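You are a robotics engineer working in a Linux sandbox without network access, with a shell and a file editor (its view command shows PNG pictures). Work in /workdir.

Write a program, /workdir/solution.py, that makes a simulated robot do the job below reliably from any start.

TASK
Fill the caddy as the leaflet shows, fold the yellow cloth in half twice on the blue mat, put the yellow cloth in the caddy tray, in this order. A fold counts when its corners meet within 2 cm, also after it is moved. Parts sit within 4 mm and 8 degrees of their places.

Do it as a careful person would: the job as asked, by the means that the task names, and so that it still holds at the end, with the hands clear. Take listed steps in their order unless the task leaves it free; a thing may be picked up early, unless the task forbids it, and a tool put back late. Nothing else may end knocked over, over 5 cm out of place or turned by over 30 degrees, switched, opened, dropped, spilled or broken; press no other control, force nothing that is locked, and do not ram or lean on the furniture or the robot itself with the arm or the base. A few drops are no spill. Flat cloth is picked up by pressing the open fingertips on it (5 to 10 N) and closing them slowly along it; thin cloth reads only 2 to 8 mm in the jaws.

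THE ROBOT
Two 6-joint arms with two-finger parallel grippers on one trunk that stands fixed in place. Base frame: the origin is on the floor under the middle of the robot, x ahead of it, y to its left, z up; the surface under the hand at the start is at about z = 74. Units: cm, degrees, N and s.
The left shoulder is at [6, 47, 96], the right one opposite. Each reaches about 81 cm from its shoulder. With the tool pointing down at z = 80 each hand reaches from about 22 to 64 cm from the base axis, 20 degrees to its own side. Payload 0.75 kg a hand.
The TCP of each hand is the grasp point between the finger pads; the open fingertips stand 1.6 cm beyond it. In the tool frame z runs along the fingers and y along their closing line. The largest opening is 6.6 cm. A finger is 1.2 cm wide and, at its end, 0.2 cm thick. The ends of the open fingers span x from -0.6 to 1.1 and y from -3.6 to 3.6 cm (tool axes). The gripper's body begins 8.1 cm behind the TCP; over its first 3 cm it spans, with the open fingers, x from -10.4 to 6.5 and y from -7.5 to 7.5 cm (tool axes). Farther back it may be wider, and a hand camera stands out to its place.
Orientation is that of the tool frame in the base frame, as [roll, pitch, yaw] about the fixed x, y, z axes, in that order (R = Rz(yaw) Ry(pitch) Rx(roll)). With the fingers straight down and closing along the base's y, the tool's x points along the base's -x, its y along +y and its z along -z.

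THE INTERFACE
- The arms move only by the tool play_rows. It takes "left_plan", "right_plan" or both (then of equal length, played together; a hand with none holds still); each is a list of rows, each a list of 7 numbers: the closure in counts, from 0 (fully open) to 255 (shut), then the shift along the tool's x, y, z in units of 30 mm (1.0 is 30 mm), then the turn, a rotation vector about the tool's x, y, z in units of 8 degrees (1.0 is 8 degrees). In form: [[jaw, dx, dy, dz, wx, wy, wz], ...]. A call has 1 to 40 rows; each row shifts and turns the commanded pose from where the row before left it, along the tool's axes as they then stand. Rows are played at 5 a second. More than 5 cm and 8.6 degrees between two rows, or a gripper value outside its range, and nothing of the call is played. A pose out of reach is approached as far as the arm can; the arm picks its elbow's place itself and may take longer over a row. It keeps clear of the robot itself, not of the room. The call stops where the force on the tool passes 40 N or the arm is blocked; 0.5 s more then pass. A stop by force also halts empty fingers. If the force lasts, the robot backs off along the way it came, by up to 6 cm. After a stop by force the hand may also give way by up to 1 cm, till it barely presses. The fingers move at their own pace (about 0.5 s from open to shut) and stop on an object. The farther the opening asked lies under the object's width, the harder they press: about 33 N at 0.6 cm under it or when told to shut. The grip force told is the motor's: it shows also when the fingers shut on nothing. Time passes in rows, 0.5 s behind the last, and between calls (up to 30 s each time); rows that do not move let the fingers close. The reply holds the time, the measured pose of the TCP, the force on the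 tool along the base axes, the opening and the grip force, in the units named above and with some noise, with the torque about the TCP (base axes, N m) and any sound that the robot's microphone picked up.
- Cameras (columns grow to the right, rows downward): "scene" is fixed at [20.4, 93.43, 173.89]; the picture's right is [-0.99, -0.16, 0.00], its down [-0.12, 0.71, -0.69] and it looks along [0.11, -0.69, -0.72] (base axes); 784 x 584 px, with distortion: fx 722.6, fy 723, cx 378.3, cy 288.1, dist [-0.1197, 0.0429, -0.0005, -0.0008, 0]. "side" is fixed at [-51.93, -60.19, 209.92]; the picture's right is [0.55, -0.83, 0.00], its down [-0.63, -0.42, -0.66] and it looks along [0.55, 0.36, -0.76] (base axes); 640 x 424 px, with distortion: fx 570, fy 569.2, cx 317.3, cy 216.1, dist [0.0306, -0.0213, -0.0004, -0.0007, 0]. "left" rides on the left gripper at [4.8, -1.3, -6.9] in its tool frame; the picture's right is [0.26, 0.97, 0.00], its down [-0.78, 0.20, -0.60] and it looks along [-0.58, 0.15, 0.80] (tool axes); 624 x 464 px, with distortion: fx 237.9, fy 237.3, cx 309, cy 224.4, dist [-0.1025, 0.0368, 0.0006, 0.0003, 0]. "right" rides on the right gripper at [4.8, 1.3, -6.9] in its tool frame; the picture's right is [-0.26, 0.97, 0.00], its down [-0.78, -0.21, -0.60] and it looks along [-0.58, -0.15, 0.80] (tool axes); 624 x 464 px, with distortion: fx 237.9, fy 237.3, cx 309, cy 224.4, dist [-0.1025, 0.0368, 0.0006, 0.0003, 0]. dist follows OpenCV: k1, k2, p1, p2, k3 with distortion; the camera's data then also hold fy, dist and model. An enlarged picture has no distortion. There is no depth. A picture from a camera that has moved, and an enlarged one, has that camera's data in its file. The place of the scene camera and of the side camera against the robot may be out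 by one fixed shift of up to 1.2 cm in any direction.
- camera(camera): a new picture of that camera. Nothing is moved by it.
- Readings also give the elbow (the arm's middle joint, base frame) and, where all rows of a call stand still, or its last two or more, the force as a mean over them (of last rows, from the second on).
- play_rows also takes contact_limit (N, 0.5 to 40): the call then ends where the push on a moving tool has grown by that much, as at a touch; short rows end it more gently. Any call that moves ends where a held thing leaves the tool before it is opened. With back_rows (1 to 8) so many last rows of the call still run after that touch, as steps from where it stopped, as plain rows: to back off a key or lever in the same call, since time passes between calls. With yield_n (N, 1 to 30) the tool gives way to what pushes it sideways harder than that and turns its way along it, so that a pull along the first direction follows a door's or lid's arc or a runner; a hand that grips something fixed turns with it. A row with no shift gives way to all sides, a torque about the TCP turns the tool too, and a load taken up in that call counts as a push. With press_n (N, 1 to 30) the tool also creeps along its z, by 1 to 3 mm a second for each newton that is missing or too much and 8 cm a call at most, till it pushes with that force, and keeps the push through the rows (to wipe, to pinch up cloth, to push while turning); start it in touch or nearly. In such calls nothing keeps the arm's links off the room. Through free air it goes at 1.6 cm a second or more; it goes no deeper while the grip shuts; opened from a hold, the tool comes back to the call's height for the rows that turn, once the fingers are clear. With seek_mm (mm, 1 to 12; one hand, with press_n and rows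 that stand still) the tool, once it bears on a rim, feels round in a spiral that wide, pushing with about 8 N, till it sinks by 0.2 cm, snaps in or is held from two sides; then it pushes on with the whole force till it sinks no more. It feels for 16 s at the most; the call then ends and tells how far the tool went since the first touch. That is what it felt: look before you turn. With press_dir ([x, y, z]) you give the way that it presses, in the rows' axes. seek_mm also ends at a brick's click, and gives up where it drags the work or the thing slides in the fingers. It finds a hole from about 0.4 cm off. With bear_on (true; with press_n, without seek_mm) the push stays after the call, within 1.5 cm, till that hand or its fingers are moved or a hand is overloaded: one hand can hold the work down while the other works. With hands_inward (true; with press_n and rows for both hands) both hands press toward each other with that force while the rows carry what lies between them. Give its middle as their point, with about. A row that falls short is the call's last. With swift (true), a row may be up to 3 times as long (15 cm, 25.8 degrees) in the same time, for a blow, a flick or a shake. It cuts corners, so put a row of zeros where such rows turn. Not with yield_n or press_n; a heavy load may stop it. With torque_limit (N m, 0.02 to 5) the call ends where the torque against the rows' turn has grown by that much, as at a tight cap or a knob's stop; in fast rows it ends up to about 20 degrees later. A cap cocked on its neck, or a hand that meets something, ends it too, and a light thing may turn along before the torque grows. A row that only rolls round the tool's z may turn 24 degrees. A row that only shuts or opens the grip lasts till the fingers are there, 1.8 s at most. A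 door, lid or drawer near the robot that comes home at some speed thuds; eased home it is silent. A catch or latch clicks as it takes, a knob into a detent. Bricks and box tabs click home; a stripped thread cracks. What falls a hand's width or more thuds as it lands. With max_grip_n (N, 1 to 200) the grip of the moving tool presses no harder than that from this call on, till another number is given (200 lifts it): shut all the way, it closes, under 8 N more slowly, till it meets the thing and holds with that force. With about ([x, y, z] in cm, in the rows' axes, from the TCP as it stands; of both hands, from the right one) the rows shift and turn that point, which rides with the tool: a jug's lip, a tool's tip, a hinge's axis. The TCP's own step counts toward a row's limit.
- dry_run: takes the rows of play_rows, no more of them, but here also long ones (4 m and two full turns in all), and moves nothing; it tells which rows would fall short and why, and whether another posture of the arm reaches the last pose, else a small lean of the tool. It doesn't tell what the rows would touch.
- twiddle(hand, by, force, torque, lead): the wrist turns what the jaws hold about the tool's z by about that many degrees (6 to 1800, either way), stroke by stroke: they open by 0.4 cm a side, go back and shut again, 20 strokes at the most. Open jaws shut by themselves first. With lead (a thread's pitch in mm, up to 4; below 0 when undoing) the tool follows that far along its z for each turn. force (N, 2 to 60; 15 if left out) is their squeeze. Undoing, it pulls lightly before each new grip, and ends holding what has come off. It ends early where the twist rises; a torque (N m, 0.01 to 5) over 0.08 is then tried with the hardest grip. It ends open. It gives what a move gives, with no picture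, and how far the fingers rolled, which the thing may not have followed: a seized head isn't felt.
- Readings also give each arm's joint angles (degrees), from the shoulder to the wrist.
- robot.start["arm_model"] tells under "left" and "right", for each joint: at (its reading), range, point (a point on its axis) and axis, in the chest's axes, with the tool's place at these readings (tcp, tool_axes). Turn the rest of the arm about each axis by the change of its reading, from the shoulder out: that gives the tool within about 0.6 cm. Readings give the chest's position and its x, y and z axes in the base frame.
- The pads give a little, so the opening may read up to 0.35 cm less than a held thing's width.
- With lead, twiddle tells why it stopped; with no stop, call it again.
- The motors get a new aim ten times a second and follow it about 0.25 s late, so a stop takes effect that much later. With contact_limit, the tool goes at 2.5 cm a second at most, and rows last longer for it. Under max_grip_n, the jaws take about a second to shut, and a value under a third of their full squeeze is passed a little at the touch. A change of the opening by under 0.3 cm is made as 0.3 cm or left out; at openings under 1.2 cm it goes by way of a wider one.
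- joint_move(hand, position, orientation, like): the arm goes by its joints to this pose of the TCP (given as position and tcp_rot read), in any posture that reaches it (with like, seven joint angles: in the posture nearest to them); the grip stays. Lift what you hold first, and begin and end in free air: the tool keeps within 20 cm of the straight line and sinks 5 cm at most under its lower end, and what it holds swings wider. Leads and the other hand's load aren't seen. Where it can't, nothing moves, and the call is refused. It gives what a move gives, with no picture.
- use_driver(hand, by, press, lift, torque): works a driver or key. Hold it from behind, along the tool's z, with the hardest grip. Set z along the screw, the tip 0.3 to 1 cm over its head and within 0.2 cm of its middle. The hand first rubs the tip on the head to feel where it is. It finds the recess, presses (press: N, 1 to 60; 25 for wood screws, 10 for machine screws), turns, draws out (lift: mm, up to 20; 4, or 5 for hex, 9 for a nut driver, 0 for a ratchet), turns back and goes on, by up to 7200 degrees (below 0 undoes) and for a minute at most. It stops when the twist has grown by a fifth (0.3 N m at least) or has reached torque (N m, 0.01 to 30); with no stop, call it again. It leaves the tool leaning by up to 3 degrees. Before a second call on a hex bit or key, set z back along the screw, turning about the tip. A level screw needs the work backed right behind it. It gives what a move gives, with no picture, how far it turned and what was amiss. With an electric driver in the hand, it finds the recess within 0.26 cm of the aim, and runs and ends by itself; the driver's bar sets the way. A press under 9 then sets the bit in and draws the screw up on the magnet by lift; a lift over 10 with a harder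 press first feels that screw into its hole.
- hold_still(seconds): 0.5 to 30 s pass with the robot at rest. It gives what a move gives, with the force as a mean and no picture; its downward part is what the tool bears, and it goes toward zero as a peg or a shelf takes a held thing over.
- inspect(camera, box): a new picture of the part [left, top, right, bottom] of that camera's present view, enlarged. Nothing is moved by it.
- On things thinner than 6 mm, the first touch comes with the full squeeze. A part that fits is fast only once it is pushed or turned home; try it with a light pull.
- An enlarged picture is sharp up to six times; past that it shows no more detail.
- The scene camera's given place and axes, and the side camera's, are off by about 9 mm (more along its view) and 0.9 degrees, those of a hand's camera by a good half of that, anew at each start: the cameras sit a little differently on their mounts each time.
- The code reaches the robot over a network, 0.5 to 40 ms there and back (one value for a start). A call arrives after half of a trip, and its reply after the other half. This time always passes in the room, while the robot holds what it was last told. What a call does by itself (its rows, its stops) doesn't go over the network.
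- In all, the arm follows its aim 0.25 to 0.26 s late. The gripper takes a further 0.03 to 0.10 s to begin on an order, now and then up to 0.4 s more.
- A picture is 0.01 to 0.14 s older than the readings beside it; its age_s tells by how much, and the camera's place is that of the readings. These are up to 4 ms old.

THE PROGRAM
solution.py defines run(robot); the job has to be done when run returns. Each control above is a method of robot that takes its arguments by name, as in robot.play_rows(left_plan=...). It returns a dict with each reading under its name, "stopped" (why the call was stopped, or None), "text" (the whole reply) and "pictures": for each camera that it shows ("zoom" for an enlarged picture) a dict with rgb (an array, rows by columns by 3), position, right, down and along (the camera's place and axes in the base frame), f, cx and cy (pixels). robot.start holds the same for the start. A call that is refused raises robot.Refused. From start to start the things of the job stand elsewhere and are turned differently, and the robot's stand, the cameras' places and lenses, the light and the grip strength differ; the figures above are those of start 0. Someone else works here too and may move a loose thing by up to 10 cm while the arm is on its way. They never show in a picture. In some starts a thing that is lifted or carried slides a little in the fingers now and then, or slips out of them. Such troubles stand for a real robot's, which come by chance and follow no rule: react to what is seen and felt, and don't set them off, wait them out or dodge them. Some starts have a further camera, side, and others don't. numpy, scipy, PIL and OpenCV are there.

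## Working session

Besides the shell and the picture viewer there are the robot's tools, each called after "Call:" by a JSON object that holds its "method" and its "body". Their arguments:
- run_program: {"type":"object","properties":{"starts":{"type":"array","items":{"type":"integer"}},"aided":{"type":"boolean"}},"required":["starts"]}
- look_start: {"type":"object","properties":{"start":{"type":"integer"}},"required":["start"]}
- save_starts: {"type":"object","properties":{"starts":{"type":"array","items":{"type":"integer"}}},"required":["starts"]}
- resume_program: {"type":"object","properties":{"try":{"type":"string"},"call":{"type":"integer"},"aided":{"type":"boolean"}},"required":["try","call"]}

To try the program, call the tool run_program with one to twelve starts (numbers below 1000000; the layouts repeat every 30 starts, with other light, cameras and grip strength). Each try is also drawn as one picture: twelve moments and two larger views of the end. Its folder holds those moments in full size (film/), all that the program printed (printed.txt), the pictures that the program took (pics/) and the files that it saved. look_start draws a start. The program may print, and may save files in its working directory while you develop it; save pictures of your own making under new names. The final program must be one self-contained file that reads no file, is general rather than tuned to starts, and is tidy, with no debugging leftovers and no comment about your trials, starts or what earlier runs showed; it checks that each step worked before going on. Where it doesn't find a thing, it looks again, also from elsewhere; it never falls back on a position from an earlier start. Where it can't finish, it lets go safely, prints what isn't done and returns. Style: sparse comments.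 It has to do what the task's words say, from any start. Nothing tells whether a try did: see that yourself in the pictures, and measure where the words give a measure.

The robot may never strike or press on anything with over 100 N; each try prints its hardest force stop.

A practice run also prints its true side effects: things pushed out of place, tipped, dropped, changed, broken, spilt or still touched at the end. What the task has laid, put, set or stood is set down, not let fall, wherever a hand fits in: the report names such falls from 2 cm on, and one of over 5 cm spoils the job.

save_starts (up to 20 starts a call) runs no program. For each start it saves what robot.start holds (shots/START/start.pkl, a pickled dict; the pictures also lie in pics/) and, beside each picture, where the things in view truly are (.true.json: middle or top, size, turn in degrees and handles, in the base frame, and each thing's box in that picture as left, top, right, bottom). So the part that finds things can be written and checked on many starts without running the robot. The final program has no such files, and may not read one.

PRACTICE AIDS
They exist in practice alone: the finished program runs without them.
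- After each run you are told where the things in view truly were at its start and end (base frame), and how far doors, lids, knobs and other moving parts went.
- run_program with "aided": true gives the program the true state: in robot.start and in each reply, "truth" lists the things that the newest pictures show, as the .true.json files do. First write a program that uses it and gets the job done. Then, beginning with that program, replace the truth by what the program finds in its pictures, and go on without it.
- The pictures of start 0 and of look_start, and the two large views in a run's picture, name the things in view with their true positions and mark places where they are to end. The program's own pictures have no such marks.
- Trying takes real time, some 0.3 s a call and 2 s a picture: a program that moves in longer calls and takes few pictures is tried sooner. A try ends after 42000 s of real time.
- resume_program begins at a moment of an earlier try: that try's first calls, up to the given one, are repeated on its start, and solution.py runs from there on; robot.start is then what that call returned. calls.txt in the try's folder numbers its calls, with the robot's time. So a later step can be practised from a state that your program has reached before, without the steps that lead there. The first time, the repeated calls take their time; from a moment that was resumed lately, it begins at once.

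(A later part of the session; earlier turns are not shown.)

```bash
cd /workdir; sed -n 1,290p src/p7_fold.py
```

```text
# ---------------------------------------------------------------- folding

def excess(values):
    return np.maximum(values, 0).max(-1)


def bending(hang):
    """Distances and elevations from an edge that bend a cloth over it this far below the grip."""
    free = np.hypot(hang + 3, 9), 90 + bearing(np.array([hang + 3, 9]))
    return [free, *[(hang, elevation) for elevation in (90, 65, 40, 20, 40, 65, 90)], free]


class Folding:
    """The bench is where both hands can spread the cloth: x runs away from its near right corner, y to the left."""

    def __init__(self, table):
        self.table, self.left, self.right = table, table.left, table.right
        self.bench = self.choose_bench()
        self.yaw = self.bench[2]
        self.ahead, self.across = heading(self.yaw), heading(self.yaw + 90)
        self.tried = []

    def choose_bench(self):
        left, right, mat, caddy = self.left, self.right, self.table.mat, self.table.caddy
        spots, options = grid(mat[:2] - CLOTH / 2, 16, 1.0).reshape(-1, 1, 2), []
        for yaw in range(-30, 22, 3):
            def at(*points):
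                return spots + placed(np.array([0, 0, yaw]), CLOTH * np.array(points))

            def distance(arm, *points):
                return norm(at(*points) - arm.shoulder[:2])

            off_mat = outside(mat, MAT_SIZE, at(*[(x, y) for x in (0, 0.5, 1) for y in (0, 1)]))
            lean = np.clip((distance(right, (0, 0)) - 57) / 10, 0, 1)
            lacking = np.max([excess(distance(right, (0, 0)) - 68), excess(distance(right, (0.7, 0)) - 77),
                              excess(24 - distance(left, (0, 1))), excess(distance(left, (0.85, 0.55)) - 70),
                              excess(distance(left, (0.3, 0.5)) - 54), excess(off_mat - 3),
                              excess(28 + 3 * lean - at((0, 0))[..., 0]), excess(28 - at((0, 1))[..., 0]),
                              excess(3.5 - outside(caddy, CADDY_SIZE, at(*[(x / 7, 0) for x in range(8)])))], 0)
            cost = 20 * lacking + np.maximum(off_mat + 2, 0).sum(-1) + 0.3 * excess(distance(right, (0, 0)) - 59)
            options.append((cost.min(), *spots[cost.argmin(), 0], yaw))
        return np.array(min(options)[1:])

    def at(self, x, y, z=0):
        return placed(self.bench, [x, y, MAT_TOP + z])

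    def clear(self, arm, tool):
        """The pose, raised until the hand is clear of what stands on the table."""
        options = (shifted(tool, z=z) for z in range(16))
        return next((t for t in options if self.table.room(arm, t, hand_points(2.5)) > 2), tool)

    def stand_by(self):
        arm, rest = self.right, pose((32, -28), 97, 40)
        if norm(arm.pose[:3] - rest[:3]) > 4:
            arm.move(raised(arm.pose, CLEAR - 4), raised(shifted(arm.pose, -6 * arm.outward(arm.pose)), CLEAR))
            arm.swing(rest)

    def peer(self, arm, point, distance, turn=0):
        """Look at the point from as nearly straight above as the arm can."""
        ahead = arm.outward(point)
        point = point[:2] - 0.1 * distance * heading(bearing(ahead) + turn)
        stances = [facing(at_height(point, TABLE), distance, bearing(ahead) + turn, tilt * ahead)
                   for tilt in range(-10, 61, 5)]
        stance = next((s for s in stances if arm.reaches(s, 58)), within_reach(arm, stances[4]))
        arm.opening = arm.OPEN
        sweep({arm: [raised(arm.pose, min(stance[2], CLEAR)), self.clear(arm, stance)]}, 4)
        return look(arm)

    def close_up(self, point, way, tilt=35):
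        """An enlarged picture of the point, looking this way at a slant."""
        arm, point = self.left, at_height(point, MAT_TOP + 0.5)
        arm.opening = arm.OPEN
        stance = self.clear(arm, within_reach(arm, facing(point, 24, way, tilt * heading(way))))
        sweep({arm: [raised(arm.pose, stance[2]), stance]}, 4)
        return magnify(look(arm), point, 6)

    def find_cloth(self, near, distance=44):
        self.stand_by()
        views, patch = [], None
        for turn, elsewhere in ((0, (14, 14)), (50, (14, -10)), (-50, (14, 38)), (0, None)):
            views.append(self.peer(self.left, near, distance, turn))
            try:
                patch = Patch(views, near)
            except Trouble:
                near = elsewhere and self.at(*elsewhere)
                continue
            if patch.bare.mean() > 0.97:
                break
            near = (patch.middle + patch.rim[~patch.bare].mean(0)) / 2
        if patch is None:
            raise Trouble("the cloth was not found")
        return patch

    def pinches(self, arm, point, ridges, count=1):
        """The best poses with both fingertips on the point, closing about square to a ridge, with their cost."""
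        options = [((turn / 10) ** 2 + (tilt / 40) ** 2 + (heading(ridge) @ arm.outward(point) < -0.3), ridge + turn, tilt)
                   for ridge in ridges for turn in range(-40, 41, 8) for tilt in range(-44, 49, 4)]
        found = []
        for cost, yaw, tilt in sorted(options):
            tool = backed(pose(point, MAT_TOP, yaw, tilt * heading(yaw)), TIP)
            if (len(found) < count and arm.stretch(tool) < 60 and arm.reaches(tool, 57.5 + abs(tilt) / 18)
                    and min(self.table.room(arm, shifted(tool, z=z), hand_points(arm.OPEN)) for z in (0, 6)) > 1):
                found.append((cost, tool))
        if not found:
            raise Trouble(f"the {arm.name} hand does not reach the cloth")
        return found

    def pinch_pair(self, aims):
        """For each arm's point and ridge, a pose that leaves room for the other hand."""
        right, left = self.right, self.left
        first, second = (self.pinches(arm, *aims[arm], 60) for arm in (right, left))
        trees = [KDTree(hand_cloud(right, tool)) for _, tool in first]
        clouds = [np.concatenate([hand_cloud(left, shifted(tool, z=z)) for z in (0, 4, 8)]) for _, tool in second]
        for _, i, j in sorted((a[0] + b[0], i, j) for i, a in enumerate(first) for j, b in enumerate(second)):
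            if trees[i].query(clouds[j], distance_upper_bound=2.5)[0].min() > 2.5:
                return {right: first[i][1], left: second[j][1]}
        raise Trouble("there is no room for both hands")

    def alike(self, aims):
        """For each arm's points and spin, its pose on the first of them. Both are tilted alike, as little as will do."""
        for tilt in range(6, 47, 2):
            tools = {arm: [backed(pose(point, MAT_TOP, spin, tilt * heading(spin)), TIP) for point in points]
                     for arm, (points, spin) in aims.items()}
            if all(arm.reaches(tool, 57.5 + tilt / 18) and self.table.room(arm, tool, hand_points(4.5)) > 0.5
                   for arm in tools for tool in tools[arm]):
                return {arm: poses[0] for arm, poses in tools.items()}
        raise Trouble("the hands do not both reach the cloth")

    def approach(self, tools):
        """Bring the hands over these poses, the left one first."""
        left, right = self.left, self.right
        if left in tools:
            sweep({left: [raised(left.pose, TABLE + 8), shifted(tools[left], z=7)]}, 4, wait=0)
        else:
            park(left)
        if right in tools:
            right.swing(shifted(tools[right], -8 * right.outward(tools[right]), 13))
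            sweep({right: [shifted(tools[right], z=7)]}, wait=0)

    def carry(self, span, *stops, step=4.5, lean=15, over=None):
        """Move both hands, this far apart, through stops (x, z) over the bench or another place."""
        left, right = self.left, self.right
        over = np.r_[self.at(0, min((CLOTH - span) / 2, 3))[:2], self.yaw] if over is None else over
        across = heading(over[2] + 90)
        rights = [self.clear(right, dangling(right, placed(over, [x, 0, MAT_TOP + z]), over[2] + 90, lean * across))
                  for x, z in stops]
        lefts = [dangling(left, backed(shifted(tool, span * across), -TIP)[:3], over[2] - 90, -lean * across)
                 for tool in rights]
        sweep({right: rights, left: lefts}, step)

    def over_stand(self, span, *stops, lean=15):
        """Carry through stops (distance, elevation) from the front edge of the robot's own stand."""
        stops = [(0, STAND_TOP - MAT_TOP) + distance * heading(180 - elevation) for distance, elevation in stops]
        self.carry(span, *stops, lean=lean, over=np.array([STAND_FRONT, -span / 2, 0]))

    def straighten(self, span, hang, lean=15):
        """A hanging edge keeps the curl of lying and would tuck under. Bending it over an edge takes that out."""
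        self.over_stand(span, *bending(hang), lean=lean)

    def put_down(self):
        """Lay whatever the hands hold on the mat and draw them back."""
        holders = [arm for arm in (self.right, self.left) if arm.opening == 0]
        if self.right not in holders:
            self.stand_by()
        elif self.left not in holders:
            park(self.left)
        span = min(norm(fingertips(self.left) - fingertips(self.right)) - 1, 24) if len(holders) == 2 else 12
        if holders:
            high = max(fingertips(arm)[2] for arm in holders) - MAT_TOP
            stops = (18, max(high, 16)), (28, max(high - 8, 16)), (24, min(high, 25)), (12, 11), (1, 3)
            try:
                sweep({arm: [self.clear(arm, dangling(arm, self.at(x, 3 + span * (arm is self.left), z),
                                                      self.yaw - 60 * arm.side)) for x, z in stops]
                       for arm in holders}, 4.5)
            finally:
                release(*holders)
            self.stand_by()

    def take_rim(self, patch):
        """The left hand pinches the cloth where it sticks out farthest."""
        left, rim = self.left, patch.rim[::3]
        cost = (sum(norm(rim - spot) < 4 for spot in self.tried[-2:]) + ~patch.bare[::3] - norm(rim - patch.middle) / 50
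                + 3 * (outside(self.table.caddy, CADDY_SIZE, rim) < 6) + 3 * (norm(rim - left.shoulder[:2]) > 66)
                + 3 * (rim[:, 0] < STAND_FRONT + 10) + 2 * (outside(self.table.mat, MAT_SIZE, rim) > 3))
        spot = rim[cost.argmin()]
        self.tried.append(spot)
        inward = patch.inward(spot)
        tool = self.pinches(left, spot + 3.5 * inward, bearing(inward) + np.arange(0, 360, 90))[0][1]
        sweep({left: [shifted(tool, z=12)]}, 4, wait=0)
        pinch({left: tool}, (3.5, 4.5, 6))

    def find_tip(self, holder, taker, near, way, back, heights):
        views = []
        for turn, z in zip((18, -18, 0), heights):
            around = way - turn * taker.side
            aim = around + 8 * taker.side
            tool = pose(near[:2] - back * heading(around), z + 0.17 * back, aim, 80 * heading(aim))
            taker.swing(self.clear(taker, tool))
            views.append(look(taker))
        return lowest_corner(views, fingertips(holder))

    def take_tip(self, holder, taker):
        """One hand lets the cloth hang and the other takes its lowest corner. Gives the length between them."""
        def aloft(arm, y):
            point = np.array([38.0, y * arm.side, 126.0])
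            return dangling(arm, point, bearing(arm.outward(point)))

        if taker.opening == 0:
            sweep({holder: [aloft(holder, 7)], taker: [aloft(taker, 7)]}, 4, wait=0)
            taker.jaws(taker.OPEN)
            sweep({taker: [aloft(taker, 24)]}, 4, wait=0)
        else:
            sweep({holder: [dangling(holder, fingertips(holder) + [0, 0, 28], holder.pose[5]), aloft(holder, 7)]},
                  4, wait=0)
        top = backed(aloft(holder, 7), -TIP)[:3]
        way = bearing(taker.outward(top)) - 42 * taker.side
        taker.opening = taker.OPEN
        tip = self.find_tip(holder, taker, top, way, 21, (95, 92, 89))
        mark('length', None, length=norm(tip - top))  # dev
        turn = wrap(way + 180 - bearing(tip - top))
        turn -= np.clip(turn, -40, 40)
        goal = top + [0, 0, 95 - tip[2]]
        if goal[2] < 110:
            raise Trouble("the cloth hangs in a bundle")
        sweep({holder: [dangling(holder, goal, holder.pose[5] + turn)]}, wait=2)
        grasp = self.find_tip(holder, taker, goal + rot([0, 0, turn]) @ (tip - top), way, 13, (94.5, 93, 91))
        mark('tip', None, tip=grasp)  # dev
        if not 88 < grasp[2] < goal[2] - 13 or not taker.reaches(level(grasp, way), 60):
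            raise Trouble("the hanging corner is out of reach")
        sweep({taker: [level(grasp, way, 7), level(grasp, way, -0.5)]}, 2)
        taker.settle(level(grasp, way, -0.5), 0.4, 2, height=0.3)
        taker.jaws(0, rows=4)
        mark('caught', taker, gap=10 * taker.gap)  # dev
        return norm(fingertips(holder) - grasp)

    def take_diagonal(self):
        """Pass the cloth from hand to hand until they hold opposite corners."""
        holder, taker = self.left, self.right
        for count in range(5):
            length = self.take_tip(holder, taker)
            if count and length > 1.12 * CLOTH:
                return length
            holder, taker = taker, holder
        raise Trouble("the cloth does not hang open")

    def lay_triangle(self, span):
        """Draw the two free corners open over an edge, and lay them down one on the other."""
        self.over_stand(span - 6, (30, 120))
        self.over_stand(span, (19, 115), (17, 60), (28, 12))
        mark('combed')  # dev
        self.over_stand(span, (33, 60), (31, 100))
        self.carry(span, (27, 26), (20, 20), (4, 5), (1, 3), over=np.r_[self.at(0, 2)[:2], self.yaw])
        release(self.left)

    def open_triangle(self):
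        """The left hand takes only the upper of the two corners and turns it up like a page."""
        left, anchor = self.left, fingertips(self.right)
        patch = Patch([self.peer(left, self.at(15, 19), 36)], self.at(14, 14))
        apex = patch.rim[patch.rim @ self.ahead > (patch.rim @ self.ahead).max() - 4]
        spot = apex.mean(0) - P['apex'] * self.ahead
        mark('trail', left, spot=spot, wide=np.ptp(apex @ self.across), far=norm(spot - anchor[:2]))  # dev
        if np.ptp(apex @ self.across) > 16 or norm(spot - anchor[:2]) < CLOTH - 11:
            raise Trouble("no corner trails behind")
        tool = self.pinches(left, spot, [self.yaw + P['ridge']])[0][1]
        sweep({left: [shifted(tool, z=12)]}, 4, wait=0)
        pinch({left: tool}, (2.8, 3.1, 3.4, 3.8, 4.2))
        edge = fingertips(left) - anchor
        sweep({left: [dangling(left, anchor + rot(at_height(-angle * self.across, 0)) @ edge, tool[5])
                      for angle in (30, 60, 90)]})
        mark('paged', left)  # dev

    def spread(self):
        """Hang the cloth from both hands and draw it away over the mat, so that its free corners lie near."""
        span = min(norm(fingertips(self.left) - fingertips(self.right)), CLOTH - 5)
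        sweep({arm: [dangling(arm, at_height(fingertips(arm), 91), arm.pose[5])] for arm in (self.left, self.right)},
              4, wait=0)
        self.carry(span - 1, (8, 31))
        self.straighten(span, 19.3)
        self.carry(span, (-4, 31))
        mark('hung')  # dev
        self.carry(span, (-3, 28), (4, 24.5), (12, 17), (21, 7), (26, 2))
        release(self.left, self.right, way=3 * self.ahead)

    def stretch(self, outline):
        """Press on two opposite corners and draw them apart, to their places on the bench."""
        starts, ends = outline.corners[[0, 2]], np.array([self.at(0.3, 0.3), self.at(CLOTH - 0.3, CLOTH - 0.3)])[:, :2]
        depths = (norm(outline.tips[[0, 2]] - starts) + 4.5) * [1, -1]
        starts, ends = (pair + np.outer(depths, unit(pair[1] - pair[0])) for pair in (starts, ends))
```

```bash
cd /workdir; sed -n 290,510p src/p7_fold.py; cat dev/cy.py dev/y1.py dev/mk.sh
```

```text
        starts, ends = (pair + np.outer(depths, unit(pair[1] - pair[0])) for pair in (starts, ends))
        arms = self.right, self.left
        tools = self.alike({arm: (way, bearing(arm.outward(way[1]))) for arm, *way in zip(arms, starts, ends)})
        self.approach(tools)
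        touch(tools, 1.3, 3)
        count = int(norm(ends - starts).max() / 0.8) + 1
        press({arm: stroke(arm, way, 1.3, count) for arm, way in zip(arms, ends - starts)}, 3)
        mark('pulled', None, ways=ends - starts, force=np.array([arm.force for arm in arms]))  # dev
        follow({arm: [shifted(arm.pose, z=z) for z in (2, 5)] for arm in arms})

    def smooth(self, tip, way):
        """One fingertip holds the cloth while the other strokes its corner out and presses it."""
        options = []
        for arm in (self.left, self.right):
            with suppress(Trouble):
                cost, tool = self.pinches(arm, tip - 2 * way, bearing(way) + np.array([90, -90]))[0]
                options.append((cost + 3 * (arm is self.right), arm, tool))
        if options:
            _, arm, tool = min(options, key=first)
            side = np.sign(pose_frame(tool)[:2, 1] @ way)
            way = side * unit(pose_frame(tool)[:2, 1])
            tools = {arm: shifted(tool, -2.6 * way)}
            self.approach(tools)
            touch(tools, 1.3, 4)
            press({arm: rocking(arm, slope(arm) - 3 * side) + stroke(arm, 2.6 * way, arm.OPEN, 6)
                   + rocking(arm, 4.5 * side)}, 4)
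            arm.move(shifted(arm.pose, z=4))
            self.stand_by()

    def turn_over(self, outline):
        """Scoop up the near corners and spread the cloth anew. What was tucked under then lies on top."""
        aims = {}
        for arm, tip, turn in ((self.right, outline.tips[0], 45), (self.left, outline.tips[3], -45)):
            aims[arm] = tip + P['scoop'] * heading(outline.yaw + turn), [outline.yaw + 3 * turn, outline.yaw - turn][:1]
        tools = self.pinch_pair(aims)
        self.approach(tools)
        for arm, tool in tools.items():
            tip = Patch([look(arm)], tool).farthest(heading(outline.yaw + 135 * arm.side), aims[arm][0], 5)
            moved = tip - outline.tips[0 if arm is self.right else 3]
            mark('hover', None, moved=moved)  # dev
            pinch({arm: shifted(tool, moved * (arm is self.left))}, (5, 6.6))
        self.spread()

    def first_fold(self, outline):
        """Lift the cloth by both ends of its middle line, so that its halves hang together, and lay them down."""
        left, right = self.left, self.right
        ends = (outline.corners[[0, 3]] + outline.corners[[1, 2]]) / 2
        across = unit(ends[1] - ends[0])
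        tools = self.alike({right: ([ends[0] + 3 * across], bearing(across)),
                            left: ([ends[1] - 3 * across], bearing(-across))})
        self.approach(tools)
        pinch(tools, [P['open1']])
        sweep({arm: [shifted(tool, z=15) for tool in [tools[arm]]] for arm in tools}, 2)
        mark('hung1', left)  # dev
        span, lean = norm(fingertips(left) - fingertips(right)), norm(tools[right][3:5])
        self.straighten(span, 7.5, lean)
        self.carry(span, (-2, 16), (0, 13), (5, 10), (11, 4), (15, 1.5), step=3, lean=lean)
        check_hold(left, right)
        release(left, right, way=3 * self.ahead)

    def crease_grasp(self, crease, yaw):
        """Roll and tilt with which the right hand can slip a finger under the crease, or None."""
        hand = hand_points(3.4)
        for roll, tilt in ((42, 12), (42, 22), (36, 12), (36, 22), (42, 32), (36, 32), (30, 32), (30, 40)):
            tools = [scooping(crease + x * heading(yaw + 90), 0, yaw, roll, tilt) for x in (-1.5, 1.6)]
            if all(self.right.reaches(t, 59.5) for t in tools) and self.table.room(self.right, tools[0], hand) > 0.5:
                return roll, tilt
        return None

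    def choose_lay(self, yaw):
        """Where on the mat the second crease is to lie, so that both hands get there."""
        spots = grid(self.table.mat, 20, 1.0).reshape(-1, 2)
        outline = placed(np.array([0, 0, yaw]), [(x, y) for x in (-7.4, 7.4) for y in (-1, 15)])
        off_mat = outside(self.table.mat, MAT_SIZE, spots[:, None] + outline).max(1)
        wrist = spots + 21.6 * np.sin(np.radians(P['roll'])) * heading(yaw - 90)
        reach = norm(spots - self.right.shoulder[:2])
        cost = (np.maximum(off_mat + 3.5, 0) ** 2 + np.maximum(norm(wrist - self.left.shoulder[:2]) - 58, 0) ** 2
                + np.maximum(reach - 71, 0) ** 2 + 0.1 * reach
                + 0.1 * np.maximum(10 - outside(self.table.caddy, CADDY_SIZE, spots), 0) ** 2)
        for spot in spots[cost.argsort()[:200]]:
            if all(self.crease_grasp(spot + x * heading(yaw + 90), yaw) for x in (-1, 1)):
                return spot
        raise Trouble("no place on the mat suits both hands")

    def second_fold(self):
        """Lift the strip by its middle, so that its halves hang together, and lay them down sideways."""
        left = self.left
        strip = self.find_cloth(self.at(8, 15), 30).outline(self.yaw)
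        mark('strip', None, sides=strip.sides, lack=norm(strip.tips - strip.corners), corners=strip.corners)  # dev
        for end, turn in zip(strip.corners[[0, 3]], (0, -45)):  # dev
            self.close_up(end, self.yaw + turn)  # dev
            mark('close1', None, end=end)  # dev
        if np.abs(strip.sides - [CLOTH / 2, CLOTH] * 2).max() > 2.5:
            raise Trouble("the first fold is not even")
        ends = (strip.corners[[0, 1]] + strip.corners[[3, 2]]) / 2
        yaw = bearing(strip.corners[2] - strip.corners[1]) - 90
        across = heading(yaw + 90)
        tool = rolled(at_height(ends[0] + P['along'] * (ends[1] - ends[0]), MAT_TOP + 0.2), yaw)
        crease = self.choose_lay(yaw)
        self.approach({left: tool})
        pinch({left: tool}, [P['open2']] * 2)
        if left.gap < 0.2:
            raise Trouble("the pinch missed the strip's lower layer")

        def stop(y, z, roll=0):
            return rolled(at_height(crease + (y + 2.5) * across, MAT_TOP + z), yaw, roll)

        sweep({left: [shifted(tool, z=15)]}, 2)
        mark('draped', left)  # dev
        sweep({left: [rolled([STAND_FRONT, 15, STAND_TOP] + distance * rot([0, elevation, 0]) @ [-1, 0, 0], 83)
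                      for distance, elevation in bending(P['hang2'])]})
        mark('combed2', left)  # dev
        sweep({left: [stop(P['run'], 15), stop(P['run'], 13.2)]}, 2)
        mark('over', left)  # dev
        sweep({left: [stop(9, P['skim']), stop(5, 7, P['roll'] / 5), stop(1.5, 3.3, P['roll'] * 0.7), stop(0, P['low'], P['roll'])]}, P['speed'])
        mark('down', left, crease=crease)  # dev
        check_hold(left)
        left.jaws(1.6)
        left.move(shifted(left.pose, -P['push'] * across, 3), shifted(left.pose, -P['push'] * across, 6), step=1.5)
        return crease + 7 * across, yaw

    def store(self, near, yaw):
        """Take the folded cloth by its second crease and draw it low over the wall into the tray."""
        right, caddy = self.right, self.table.caddy
        square = Patch([self.peer(self.left, near, 26)], near, MAT_TOP + 0.7)
        outline = square.outline(yaw)
        yaw = outline.yaw
        ahead, across = heading(yaw), heading(yaw + 90)
        band = square.points[np.abs((square.points - square.middle) @ ahead) < 1]
        crease = square.middle + ((band - square.middle) @ across).min() * across
        lean = self.crease_grasp(crease, yaw)
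        mark('square', None, yaw=yaw, sides=outline.sides, area=square.area, crease=crease, lean=lean)  # dev
        self.close_up(square.farthest(across - ahead), yaw - 45)  # dev
        mark('close2', None)  # dev
        if np.abs(outline.sides - CLOTH / 2).max() > 3:
            raise Trouble("the second fold is not even")
        if lean is None:
            raise Trouble("the right hand does not reach the folded cloth")
        park(self.left)
        right.opening = 3.4

        def low(y, z):
            return scooping(crease + y * across, z, yaw, *lean)

        right.swing(low(-3, 12))
        sweep({right: [low(-1.5, 1.2)]})
        right.settle(low(-1.5, 0.15), 0.3, 3, height=0.12)
        sweep({right: [low(P['deep'], 0)]}, 1)
        mark('under', right, tool=low(P['deep'], 0))  # dev
        rows = []
        for right.opening in np.linspace(3.4, 0, 5)[1:]:
            rows.append(right.row((0, -0.07, 0, 0, 0, 0)))
        right.play(rows + [right.row()] * 2)
        sweep({right: [shifted(right.pose, z=2)]}, 1)
        mark('taken', right)  # dev
        check_hold(right)

        def over(u, z):
            return rolled(placed(caddy, [u, -3.3, TABLE + z]), caddy[2] + 90, *lean)

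        sweep({right: [over(-15, 4.5), over(-8, 4), over(0, 2.7), over(5.5, 1.8)]}, 1.5)
        mark('in', right)  # dev
        check_hold(right)
        right.jaws(1.6)
        right.move(shifted(right.pose, 3 * heading(caddy[2]), 3), shifted(right.pose, 4 * heading(caddy[2]), 12), step=1.5)
        square = Patch([self.peer(right, placed(caddy, [0, -3]), 26)], caddy, FLOOR + 0.7)
        mark('stored', None)  # dev
        self.stand_by()
        self.close_up(square.farthest(heading(caddy[2] + 225)), caddy[2] + 45)
        mark('close3', None)  # dev

    def take_back(self):
        """Lift the cloth out of the tray and lay it on the mat."""
        right, tray = self.right, placed(self.table.caddy, [0, -3])
        park(self.left)
        patch = Patch([self.peer(right, tray, 26)], tray, FLOOR + 0.7)
        spot = placed(self.table.caddy, np.clip(local(self.table.caddy, patch.middle) - 4, (-6, -8), (6, 0)))
        tool = shifted(self.pinches(right, spot, [bearing(right.outward(spot))])[0][1], z=0.7)
        sweep({right: [shifted(tool, z=10)]}, 4, wait=0)
        pinch({right: tool}, (3.4, 4.5, 6))
        sweep({right: [dangling(right, at_height(placed(self.table.caddy, [u, -7]), TABLE + z), tool[5])
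                       for u, z in ((-7, 12), (-14, 22))]})

    def measure(self, tag):
        """The cloth as it lies, and its outline if it is about open."""
        patch = self.find_cloth(self.at(13, 14)[:2])
        outline = patch.outline(self.yaw)
        mark(tag, None, sides=outline.sides, lack=norm(outline.tips - outline.corners), area=patch.area / 8.7, corners=outline.corners)  # dev
        about_open = (patch.area > 0.62 * CLOTH ** 2 and norm(outline.tips - outline.corners).max() < 8
                      and np.abs(outline.sides - CLOTH).max() < 9)
        return patch, outline if about_open else None

    def lay_flat(self):
        """Gives the outline of the cloth once it lies quite flat on the bench."""
        patch, outline = self.measure('found')
        if not outline:
            self.take_rim(patch)
            self.lay_triangle(self.take_diagonal() - 1)
            self.open_triangle()
            self.spread()
            outline = self.measure('spread')[1]
        for count in range(3):
            if outline:
                self.stretch(outline)
                outline = self.measure('stretched')[1]
            if outline:
                for corner, tip in zip(outline.corners, outline.tips):
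                    if norm(corner - tip) > P['lack']:
                        self.smooth(tip, unit(corner - outline.corners.mean(0)))
                outline = self.measure('smoothed')[1]
            if not outline:
                break
            if norm(outline.tips - outline.corners).max() < P['flat'] and np.abs(outline.sides - CLOTH).max() < 1.3:
                return outline
            self.turn_over(outline)
            outline = self.measure('turned')[1]
        raise Trouble("the cloth does not lie flat")

    def fold_and_store(self):
        self.first_fold(self.lay_flat())
        self.store(*self.second_fold())
import traceback
SHOTS = {'hung', 'hung2', 'over', 'combed', 'fail'}
LIMIT = 4200
CHOICES = dict(apex=[2], ridge=[-135], force=[8], scoop=[1.0], open1=[4.5], open2=[6.6], along=[.5], hang2=[6.5], lack=[.5], flat=[.9], run=[17], skim=[10.3], roll=[22], low=[1.8], speed=[3], push=[3], deep=[1.4])
def cycles(F):
    rng = np.random.default_rng(); LOG['state']['bench'] = F.bench; t0 = time.time(); quick = 0
    while time.time() - t0 < LIMIT and quick < 4:
        CYCLE[0] += 1; t1 = NOW[0]
        P.update({k: v[rng.integers(len(v))] for k, v in CHOICES.items()})
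        try:
            F.fold_and_store(); F.take_back()
        except Trouble as e: mark('fail', None, why=str(e))
        except Exception: mark('fail', None, why=traceback.format_exc()[-400:])
        try: F.put_down()
        except Exception as e: mark('fail', None, why='putdown ' + repr(e))
        for a in (F.left, F.right): a.untangle()
        quick = quick + 1 if NOW[0] - t1 < 40 else 0; dump()
def go(F, L, R): cycles(F)
import traceback
def run(robot):
    robot = Spy(robot); L, R = Arm(robot, 'left'), Arm(robot, 'right'); ROBOT[:] = robot, L, R
    rng = np.random.default_rng(); out = []
    try:
        s = survey_table(robot, L, R); table = Table(s)
        LOG['state'] = dict(L=L.error, R=R.error, mat=s.mat, caddy=s.caddy, bal=(L.balance, R.balance))
        try: Filling(table).fill()
        except Exception as e:
            print(traceback.format_exc()[-300:])
            for a in (L, R): a.jaws(6.6); a.move(raised(a.pose, 95))
        LOG['state']['caddy_end'] = table.caddy; note_('FILLED')
        cycles(Folding(table))
    except Exception: print(traceback.format_exc()[-600:])
    finally: dump(); print('t', NOW[0], round(time.time() - T0))
#!/bin/sh
# dev/mk.sh experiment.py : solution.py = sources (without the final run) + hook + experiment
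cd /workdir; cat $(ls src/p*.py | grep -v p9_) dev/hook.py "$@" > solution.py; python3 -m py_compile solution.py
```

```bash
cd /workdir; cat src/p4_items.py src/p4b_table.py src/p5_caddy.py
```

```text
# ---------------------------------------------------------------- finding the items

Place = namedtuple("Place", "foot axis")
UP = np.array([0.0, 0.0, 1.0])


def standing_evidence(view, item, spots):
    """For each spot, how well the picture shows the item standing there, from 0 to 1."""
    camera = view.frame
    near = unit(camera[:2, 3] - spots[..., :2])
    aside = left_of(near)

    def around(image, radius, angles, z):
        offsets = radius * heading(np.array(angles))
        return sample(image, view.project(
            np.array([spots + at_height(a * near + b * aside, z) for a, b in offsets]), camera))

    def stands_out(inner, angles, z):
        return np.clip(norm(around(shades, body + 0.7, angles, z) - inner) / 1.2 - 0.7, 0, 1).mean(0)

    body, waist, shades = item.width / 2, max(0.52 * item.shoulder, 3.6), np.sqrt(view.rgb)
    top = around(view.mask(item.cap), item.cap_width / 4, (0, 90, 180, 270), item.height).mean(0)
    top *= stands_out(around(shades, 0, (0,), item.height), range(80, 281, 40), item.height) ** 1.5
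    label = np.sqrt(np.mean([around(view.mask(item.label), body, (-40, 0, 40), waist + dz)
                             for dz in (-0.6, 0.6)], (0, 1)))
    label *= stands_out(around(shades, body, (-40, 0, 40), waist).mean(0), (-90, 90), waist)
    ground = around(view.mask("wood") | view.mask("blue"), body + 1.2, (-100, -50, 0, 50, 100), 0).mean(0)
    from_above = norm(camera[:2, 3] - spots[:, :2]) < 0.2 * (camera[2, 3] - spots[:, 2])
    return (top * np.maximum(label, 0.7 * from_above)
            * np.where(spots[:, 2] > TABLE, 1, np.clip(0.35 + 1.5 * ground, 0, 1)))


def lying_evidence(view, item, middles, axis):
    """For each spot, how well the picture shows the item lying there along this axis, from 0 to 1."""
    camera = view.frame
    aside = unit(np.cross(axis, camera[:3, 3] - middles))

    def share(colour, heights, offsets):
        points = [middles + (z - item.height / 2) * axis + y * aside for z in heights for y in offsets]
        return sample(view.mask(colour), view.project(np.array(points), camera)).mean(0)

    radius, rungs = item.width / 2, item.shoulder * np.array([0.08, 0.22, 0.92, 0.42, 0.55, 0.74])
    inner = -0.5 * radius, 0, 0.5 * radius
    spill = (share(item.colour, rungs[1:4], (-radius - 0.7, radius + 0.7))
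             + 0.5 * share(item.colour, (-1.5, item.height + 1.5), (0,)))
    return (share(item.colour, rungs[:3], inner) ** 2 * np.sqrt(share(item.label, rungs[3:], inner))
            * share(item.cap, (item.height - 0.4, item.height - 1.2), (0,)) * np.clip(1 - 1.5 * spill, 0, 1))


def outline_contrast(view, item, feet, axis):
    """For each foot, how sharply the colour changes across the outline that the item would have."""
    camera = view.frame
    offset = camera[:3, 3] - feet.mean(0)
    aside = np.cross(axis, offset)
    axes = np.array([np.cross(unit(aside), axis), unit(aside), axis])
    body, cap = item.width / 2, item.cap_width / 2
    flank = np.degrees(np.arccos(min(body / norm(aside), 1)))
    marks = [(body, side * flank, z) for side in (-1, 1) for z in np.linspace(0.4 * axis[2], 1, 7) * item.shoulder]
    marks += [(r, a, z) for r, z in ((cap, item.height), (body, item.shoulder * axis[2]))
              for a in np.linspace(flank, 360 - flank, 14) + 180 * (not axis[2] and (offset @ axis < z) == (z > 0))]
    radius, angle, z = np.transpose(marks)
    endwise = (np.arange(len(z)) >= 14) * (1 - axis[2])
    normals = at_height((1 - endwise)[:, None] * heading(angle), endwise * np.sign(z - 1))
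    inner, outer = (sample(np.sqrt(view.rgb), view.project(
        feet[:, None] + (at_height(radius[:, None] * heading(angle), z) + gap * normals) @ axes, camera))
        for gap in np.array([-1, 1]) * norm(offset) / 200)
    shown = (inner.min(-1) > 0) & (outer.min(-1) > 0)
    return np.sqrt(norm(inner - outer))[:, shown.all(0)].sum(1)


def print_contrast(view, item, place):
    """How much the band where the label's title should be differs from the plain body."""
    aside = unit(np.cross(place.axis, view.frame[:3, 3] - place.foot))
    front = item.width / 2 * heading(np.arange(-55, 56, 5)) @ [np.cross(aside, place.axis), aside]
    heights = item.shoulder * np.array([0.12, 0.88, 0.61, 0.65, 0.69, 0.73])
    blue = sample(view.rgb[..., 2], view.project(place.foot + front + heights[:, None, None] * place.axis))
    return np.abs(blue[2:] - blue[:2].mean(0)).mean()


def best_place(views, item, evidence, feet, axes):
    """The place that the views agree on best, fitted to the item's outline, and how sure it is."""
    scores = np.sort(evidence, 0)[-2:].mean(0)
    foot, axis = feet[scores.argmax()], axes[scores.argmax()]
    witnesses = [view for view, e in zip(views, evidence[:, scores.argmax()]) if e >= 0.6 * scores.max()]
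    feet, fits = at_height(grid(foot, 0.9, 0.06).reshape(-1, 2), foot[2]), []
    for turn in (0,) if axis[2] else range(-12, 13, 3):
        turned = rot([0, 0, turn]) @ axis
        moved = feet + item.height / 2 * (axis - turned)
        contrast = sum(outline_contrast(view, item, moved, turned) for view in witnesses)
        fits.append((contrast.max(), Place(moved[contrast.argmax()], turned)))
    return scores.max(), max(fits, key=first)[1]


def find_standing(views, item, spots):
    evidence = np.array([standing_evidence(view, item, spots) for view in views])
    return best_place(views, item, evidence, spots, 0 * spots + UP)


def find_lying(views, item, spots, yaws=range(0, 360, 12)):
    middles = spots + item.width / 2 * UP
    close = sum(sample(cv2.blur(np.float32(view.mask(item.colour)), (41, 41)), view.project(middles)) for view in views)
    middles, axes = middles[close >= min(close.max(), 0.1)], at_height(heading(np.array(yaws)), 0)
    evidence = np.array([np.concatenate([lying_evidence(view, item, middles, axis) for axis in axes]) for view in views])
    feet = (middles - item.height / 2 * axes[:, None]).reshape(-1, 3)
    sure, place = best_place(views, item, evidence, feet, axes.repeat(len(middles), 0))
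    if item.cap_width == item.width:
        turned = Place(place.foot + item.height * place.axis, -place.axis)
        place = max(place, turned, key=lambda option: sum(print_contrast(view, item, option) for view in views))
    return sure, place


# ---------------------------------------------------------------- room for the hands

def block(*spans):
    ticks = [np.linspace(low, high, int((high - low) / 1.7) + 2) for low, high in spans]
    return np.stack(np.meshgrid(*ticks), -1).reshape(-1, 3)


HAND_BODY = np.concatenate([block((-1.9, 2.4), (-7.5, 7.5), (-9.8, -7)), block((3, 6.7), (-2.4, 2.4), (-9.3, -7)),
                            block((-3.6, 2.5), (-3, 3), (-22, -10)), block((-10.6, -4), (-2.4, 2.4), (-14, -9.7))])


def hand_points(opening):
    fingers = [(x * min(0.6 + 0.42 * d, 2.8), side * (opening / 2 + y * np.clip(0.55 * d - 0.2, 0.2, 2.5)), 1.6 - d)
               for d in np.arange(0, 8.5, 0.9) for x in (-1, 0, 1) for y in (0, 1) for side in (-1, 1)]
    return np.concatenate([fingers, HAND_BODY])


def backed(tool, distance):
    return np.r_[tool[:3] - distance * pose_frame(tool)[:3, 2], tool[3:]]


def local(place, points):
    return placed(np.array([0, 0, -place[2]]), np.asarray(points)[..., :2] - place[:2])


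def outside(place, size, points):
    """How far the points lie outside a rectangle; negative inside it."""
    return (np.abs(local(place, points)) - size / 2).max(-1)


class Table:
    """Where things stand, and how much room they leave a hand."""

    def __init__(self, survey):
        self.left, self.right = survey.arms
        self.mat, self.caddy, self.places = survey.mat, survey.caddy, {}
        for item in ITEMS:
            spots = self.ground(self.caddy, 42)
            sure, place = find_standing(survey.views, item, spots[spots[:, 2] == TABLE])
            if sure > 0.35:
                self.places[item] = place

    def well(self, item):
        return Place(placed(self.caddy, [item.well, WELL_ROW, FLOOR]), UP)

    def move_caddy(self, caddy):
        seated = [item for item, place in self.places.items() if norm(place.foot - self.well(item).foot) < 0.1]
        self.caddy = caddy
        self.places.update({item: self.well(item) for item in seated})

    def ground(self, near, span):
        """Spots on the table and in the tray."""
        spots = grid(near, span, 0.4).reshape(-1, 2)
        within = outside(self.caddy, CADDY_SIZE, spots) < 0
        free = ~within | (local(self.caddy, spots)[:, 1] < WELL_ROW - 3)
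        return at_height(spots, np.where(within, FLOOR, TABLE))[free & (spots[:, 0] > STAND_FRONT) | ~free.any()]

    def room(self, arm, tool, hand, item=None):
        """Least distance from these points of the hand, and from the forearm, to all but the item."""
        matrix = pose_frame(tool)
        wrist = backed(tool, arm.HAND)[:3]
        forearm = wrist - at_height(np.outer(range(0, 25, 3), arm.outward(wrist)), 4)
        points = np.concatenate([hand @ matrix[:3, :3].T + matrix[:3, 3], forearm])
        xy, z = points[:, :2], points[:, 2]
        back, off = local(self.caddy, xy)[:, 1], outside(self.caddy, CADDY_SIZE, xy)
        top = np.where(norm(points - tool[:3]) > 6, z - TABLE, np.inf)
        stand = np.maximum(xy[:, 0] - STAND_FRONT - 1, z - STAND_TOP)
        leaflet = np.maximum(19 + 0.5 * (z - TABLE) - back, z - 101)
        walls = np.maximum(np.abs(off + 0.25) - 0.25, z - WALL_TOP)
        wells = np.max([off, WELL_ROW - 3 - back, z - RIM], 0) + 0.7
        items = []
        for other, (foot, axis) in self.places.items():
            aside, along = norm(np.cross(points - foot, axis)), (points - foot) @ axis
            items += [np.max([aside - width / 2, along - height, -along], 0) for width, height
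                      in ((other.width, other.shoulder), (other.cap_width, other.height)) if other is not item]
        return np.min([top, stand, leaflet, walls, wells, *items])


# ---------------------------------------------------------------- filling the caddy

def gripping(point, yaw, tilt):
    """The pose that has the point between its fingertips, with a level closing line."""
    return shifted(pose(point, point[2], yaw, tilt * heading(yaw)), -0.4 * np.sin(np.radians(tilt)) * heading(yaw))


def grips(arm, item, place, tilt):
    """The poses that hold the item at this place with the fingers tilted so far from its axis."""
    point = place.foot + max(4.6, item.shoulder - 1.8) * place.axis
    if place.axis[2]:
        turns = sorted(range(-140, 141, 10), key=abs) if abs(tilt) < 70 else ()
        return [gripping(point, bearing(arm.outward(point)) + turn, tilt) for turn in turns]
    side = 1 if tilt > 0 else -1
    cos, sin = heading(tilt - 90 * side)
    if cos < 0.69:
        return []
    tool = gripping(point, bearing(side * place.axis), tilt - 90 * side)
    return [arm.unwound(backed(tool, max(TIP - (item.width / 2 - 0.25 - 0.6 * abs(sin)) / cos, 0)))]


def footed(tool, foot, point):
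    """The pose, moved so that the held item's foot is at the point."""
    return np.r_[point - pose_frame(tool)[:3, :3] @ foot, tool[3:]]


Grasp = namedtuple("Grasp", "room arm tilt take")


class Filling:
    def __init__(self, table):
        self.table, self.left, self.right, self.places = table, table.left, table.right, table.places

    def overview(self, arm, point, distance=30):
        """Look at the point from three sides, and measure the caddy's place anew."""
        park(self.left if arm is self.right else self.right)
        arm.opening, ahead, views = arm.OPEN, arm.outward(point), []
        for side in (1, 0, -1):
            stances = [raised(facing(at_height(point, TABLE + 3), distance, bearing(ahead) + 35 * side,
                                     tilt * ahead - 8 * side * left_of(ahead)), CLEAR) for tilt in range(10, 51, 5)]
            travel(arm, next((s for s in stances if arm.reaches(s, 57)), within_reach(arm, stances[4])))
            views.append(look(arm))
        old = self.table.caddy
        fits = [fit for view in views if (fit := track_caddy(view, old)) is not None]
        rough = None if fits else find_rectangle(views, "dark", CADDY_SIZE, old[2] + np.arange(-30, 31, 2), old[:2], 30)
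        if rough is not None:
            fits = [fit for view in views if (fit := track_caddy(view, rough)) is not None]
        if fits:
            self.table.move_caddy(np.median(fits, 0))
        mark('overview', None, fits=len(fits), moved=self.table.caddy - old)  # dev
        return views

    def identify(self, views, item, near):
        well, spots = self.table.well(item), self.table.ground(near, 22)
        around = grid(well.foot, 2, 0.4).reshape(-1, 2)
        seated = find_standing(views, item, at_height(around[norm(around - well.foot[:2]) < 0.7], FLOOR))[0]
        perched, on_rim = find_standing(views, item, at_height(around, RIM))
        standing = max((seated, well), (0.8 * perched, on_rim), find_standing(views, item, spots), key=first)
        options = [(sure * sum(outline_contrast(view, item, place.foot[None], place.axis)[0] for view in views), place)
                   for sure, place in (standing, find_lying(views, item, spots)) if sure > 0.3]
        place = max(options, key=first)[1] if options else None
        mark('identify', None, item=item.name, kind='?' if place is None else 'W' if place is well else 'R' if place is on_rim else 'S' if place.axis[2] else 'L', place=np.r_[place] if place else np.zeros(6), true=where(item))  # dev
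        return place

    def locate(self, item):
        """Look for the item where it was last, then all round the caddy."""
        last = [self.places[item].foot[:2]] if item in self.places else []
        for near in last + list(placed(self.table.caddy, [(0, -14), (20, -10), (0, 10), (-22, -8)])):
            arm = self.right if norm(near - self.right.shoulder[:2]) < norm(near - self.left.shoulder[:2]) + 10 else self.left
            place = self.identify(self.overview(arm, near), item, near)
            if place is not None:
                self.places[item] = place
                return place
        raise Trouble(f"the {item.name} was not found")

    def best_grip(self, arm, item, places, tilt, spare=0.5, wanted=0.9):
        """The room that the best pose for one of these places leaves, with the pose and the place."""
        hand, best = hand_points(min(item.width + spare, arm.OPEN)), (-9, None, None)
        for place in places:
            for rank, tool in enumerate(grips(arm, item, place, tilt)):
                if best[0] < wanted - rank / 120 and arm.stretch(tool) < 59.8:
                    path = [backed(tool, distance) for distance in (0, 3, 6, 10)]
                    if arm.reaches(tool, 59.8) and arm.reaches(path[-1], 59.8):
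                        room = min(wanted, *(self.table.room(arm, p, hand, item) for p in path))
                        best = max(best, (room - rank / 120, tool, place), key=first)
        return best

    def plan(self, item, targets, steepest, least):
        source = self.places[item]
        best = Grasp(-0.65, None, 0, None)
        for tilt in sorted(range(0 if source.axis[2] else -steepest, steepest + 1, 4), key=abs):
            for arm in (self.right, self.left):
                if best.room < 0.9 - abs(tilt) / 200 and grips(arm, item, source, tilt):
                    room = self.best_grip(arm, item, targets, tilt)[0]
                    if room - abs(tilt) / 200 > best.room:
                        spare, take, _ = self.best_grip(arm, item, [source], tilt, 2.0, 1.5)
                        if spare > least:
                            best = max(best, Grasp(min(room, 0.6 * spare) - abs(tilt) / 200, arm, tilt, take), key=first)
        return best if best.arm else None

    def in_tray(self, item, turns=()):
        """Places in the tray where the item can wait for a better grip: upright, or lying so turned from the arm."""
        others = [foot + other.height / 2 * axis for other, (foot, axis) in self.places.items() if other is not item]
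        spots = [spot for spot in placed(self.table.caddy, [(3.5, -5, FLOOR), (-3.5, -5, FLOOR), (3.5, 0, FLOOR)])
                 if all(norm(spot - other) > 8 for other in others)]
        axes = at_height(heading(bearing(self.right.outward(self.table.caddy)) + np.array(turns)), 0)
        return ([Place(spot + item.width / 2 * UP - item.height / 2 * axis, axis) for axis in axes for spot in spots]
                or [Place(spot, UP) for spot in spots])

    def pick(self, item, grasp):
        """Gives the item's place in the tool's axes."""
        arm, tool, (foot, axis) = grasp.arm, grasp.take, self.places[item]
        park(self.left if arm is self.right else self.right)
        arm.opening = arm.OPEN
        travel(arm, backed(tool, 10))
        view, spots = look(arm), foot + 0.9 * item.shoulder * axis + at_height(grid((0, 0), 0.8, 0.4), 0)
        if sample(view.mask(item.colour) | view.mask(item.cap), view.project(spots)).mean() < 0.1:
            raise Trouble(f"the {item.name} is no longer where it was")
        arm.opening = min(item.width + 2.0, arm.OPEN)
        if arm.move(backed(tool, 7), backed(tool, 1), step=2.5, wait=1):
            raise Trouble(f"the way to the {item.name} is blocked")
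        arm.settle(tool, 0.15, 5 if axis[2] else 2, height=0.3)
        inverse = np.linalg.inv(arm.tool)
        arm.jaws(item.width - 0.2, rows=5, wait=1)
        arm.jaws(0)
        self.check_grip(item, arm)
        return Place((inverse @ [*foot, 1])[:3] * [1, 0, 1], inverse[:3, :3] @ axis)

    def check_grip(self, item, arm, stopped=None):
        if stopped or abs(arm.gap - item.width) > 0.6:
            raise Trouble(f"the {item.name} is not firmly in the hand")

    def carry(self, item, arm, held, tool):
        """Take the item to a pose by the lowest way that has room, going round the others if need be."""
        axes = [np.cross((0, 1, 0), held.axis), (0, 1, 0), held.axis]
        rims = [held.foot + at_height(item.width / 2 * heading(np.arange(0, 360, 45)), z) @ axes for z in (0, 3)]
        hand, start, tool = np.concatenate([hand_points(item.width), *rims]), arm.pose, arm.unwound(tool)
        detours = [(0, 0), *(size * heading(way) for size in (5, 9) for way in (0, 30, -30, 60, -60, 90, -90))]
        for lift, detour in product(range(4, 16, 2), detours):
            top = max(start[2] + lift, tool[2])
            stops = raised(start, top), raised(shifted(start, detour), top), raised(tool, top)
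            path = np.concatenate([np.linspace(*stops[:2], 6)[2:], np.linspace(*stops[1:], 24)[1:]])
            if all(self.table.room(arm, p, hand, item) > 1.3 for p in path) and arm.reaches(stops[1], 60.3):
                break
        mark('carry', None, lift=lift, detour=detour)  # dev
        stopped = arm.move(*stops, tool, step=2.5, wait=1)
        self.places[item] = Place(at_height(arm.pose, TABLE), UP)
        self.check_grip(item, arm, stopped)

    def seat(self, item, grasp, held):
        """Dip the tipped item's low edge into the well, draw it against the wall, right it and push it down."""
        arm = grasp.arm
        _, tool, well = self.best_grip(arm, item, [self.table.well(item)], grasp.tilt)
        mouth = np.r_[well.foot[:2], tool[5]]

        def over(forward, aside, z, tip=9):
            return footed(gripping(well.foot, tool[5], grasp.tilt + tip), held.foot, placed(mouth, [forward, aside, RIM + z]))

        def foot():
            point = arm.tool @ [*held.foot, 1]
            return np.r_[local(mouth, point), point[2] - RIM]

        self.carry(item, arm, held, over(0, 0, 1.8, 5))
        for forward, aside in ((0.35, 0), (0.6, 0.3), (0.6, -0.3)):
            arm.settle(over(forward, aside, 0.9), 0.12, 5, held.foot, 0.3)
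            arm.move(over(forward - 0.2, aside, -0.6), step=0.3)
            trace = []  # dev
            for count in range(9):
                trace.append(foot())  # dev
                if foot()[2] < -0.6 or foot()[0] < -0.8:
                    break
                arm.move(over(foot()[0] - 0.22, aside + 0.1 * (-1) ** count, foot()[2] - 0.13), wait=1)
            self.check_grip(item, arm)
            mark('dipped', arm, trace=np.array(trace), true=where(item))  # dev
            for tip in (9, 8, 6, 4, 2, 2):
                if -2.3 < foot()[2] < -0.4:
                    arm.move(over(*foot() * [foot()[2] > -1.5, 1, 1] - [0.1, 0, 0.5], tip), step=0.25, wait=1)
                    trace.append(foot())  # dev
            mark('seated', None, trace=np.array(trace[count + 1:]))  # dev
            if foot()[2] < -1.3:
                return self.let_go(item, arm, well, 0.5)
        raise Trouble(f"the {item.name} does not go into its well")

    def set_down(self, item, grasp, held, places):
        arm = grasp.arm
        _, tool, place = self.best_grip(arm, item, places, grasp.tilt)
        if tool is None:
            raise Trouble(f"there is no place for the {item.name}")
        self.carry(item, arm, held, footed(tool, held.foot, place.foot + 3.5 * UP))
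        arm.move(shifted(arm.pose, z=-2), step=1)
        arm.press([arm.row()] * 8, 2)
        self.let_go(item, arm, place, 1.5)

    def let_go(self, item, arm, place, spare):
        self.places[item] = place
        arm.jaws(item.width + spare, rows=4)
        arm.move(backed(arm.pose, 10), step=2.5)

    def fetch(self, item):
        """Take the item to its well or, if no grip does for that, to the tray."""
        aims = [([self.table.well(item)], 60), (self.in_tray(item), 68),
                (self.in_tray(item, (150, -150, 120, -120)), 132), (self.in_tray(item, (80, -80, 40, -40)), 132)]
        for least, (targets, steepest) in [*product([0.8], aims[:2]), *product([-0.8], aims)]:
            if grasp := self.plan(item, targets, steepest, least):
                break
        else:
            raise Trouble(f"the {item.name} is out of reach")
        mark('plan', None, item=item.name, hand=grasp.arm.name, tilt=grasp.tilt, room=grasp.room, steepest=steepest)  # dev
        arm, held = grasp.arm, None
        try:
            held = self.pick(item, grasp)
            if steepest == 60:
                self.seat(item, grasp, held)
            else:
                self.set_down(item, grasp, held, targets)
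        except Trouble as trouble:
            mark('trouble', None, why=str(trouble), gap=arm.gap)  # dev
            with suppress(Trouble):
                if held and abs(arm.gap - item.width) < 0.6:
                    return self.set_down(item, grasp, held, self.in_tray(item) + self.in_tray(item, range(0, 360, 45)))
            if held and arm.gap > 0.5:
                arm.press([arm.row()] * 25, 2)
            self.let_go(item, arm, self.places[item], 1.5)

    def draw_caddy(self):
        """Draw the caddy a little nearer if a well is at the end of the arms' reach."""
        arm, caddy, well = self.right, self.table.caddy, self.table.well(ITEMS[0]).foot
        if min(norm(well - hand.shoulder * [1, 1, 0] - FLOOR * UP) for hand in (self.left, arm)) < 75.8:
            return
        way = -min(norm(well[:2] - arm.shoulder[:2]) - 74.8, 3.4) * arm.outward(well)
        options = [rolled(placed(caddy, [u, v, TABLE + 0.9]), caddy[2] + yaw, 0, tilt) for tilt in (0, 20, -20)
                   for u, v, yaw in ((8, -13.1, 180), (11.7, -9, 90), (5, -13.1, 180), (11.7, -5, 90), (2, -13.1, 180))]
        tool = max(options, key=lambda t: arm.reaches(t) * min(
            1, *(self.table.room(arm, shifted(t, w, 2 * norm(w) / norm(way)), hand_points(2.8)) for w in (0 * way, way))))
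        park(self.left)
        arm.opening = 2.8
        travel(arm, shifted(tool, z=3))
        arm.settle(tool, 0.3, 3, height=0.25)
        arm.jaws(0, rows=3)
        mark('wall', arm, gap=arm.gap, way=way, tool=tool)  # dev
        arm.move(shifted(arm.pose, way), step=0.4, wait=1)
        arm.jaws(2.0)
        arm.move(shifted(arm.pose, z=6), step=2)

    def fill(self):
        self.draw_caddy()
        for item in ITEMS:
            for _ in range(8):
                if norm(self.locate(item).foot - self.table.well(item).foot) < 0.1:
                    break
                self.fetch(item)
            else:
                raise Trouble(f"the {item.name} is not in its well")
```

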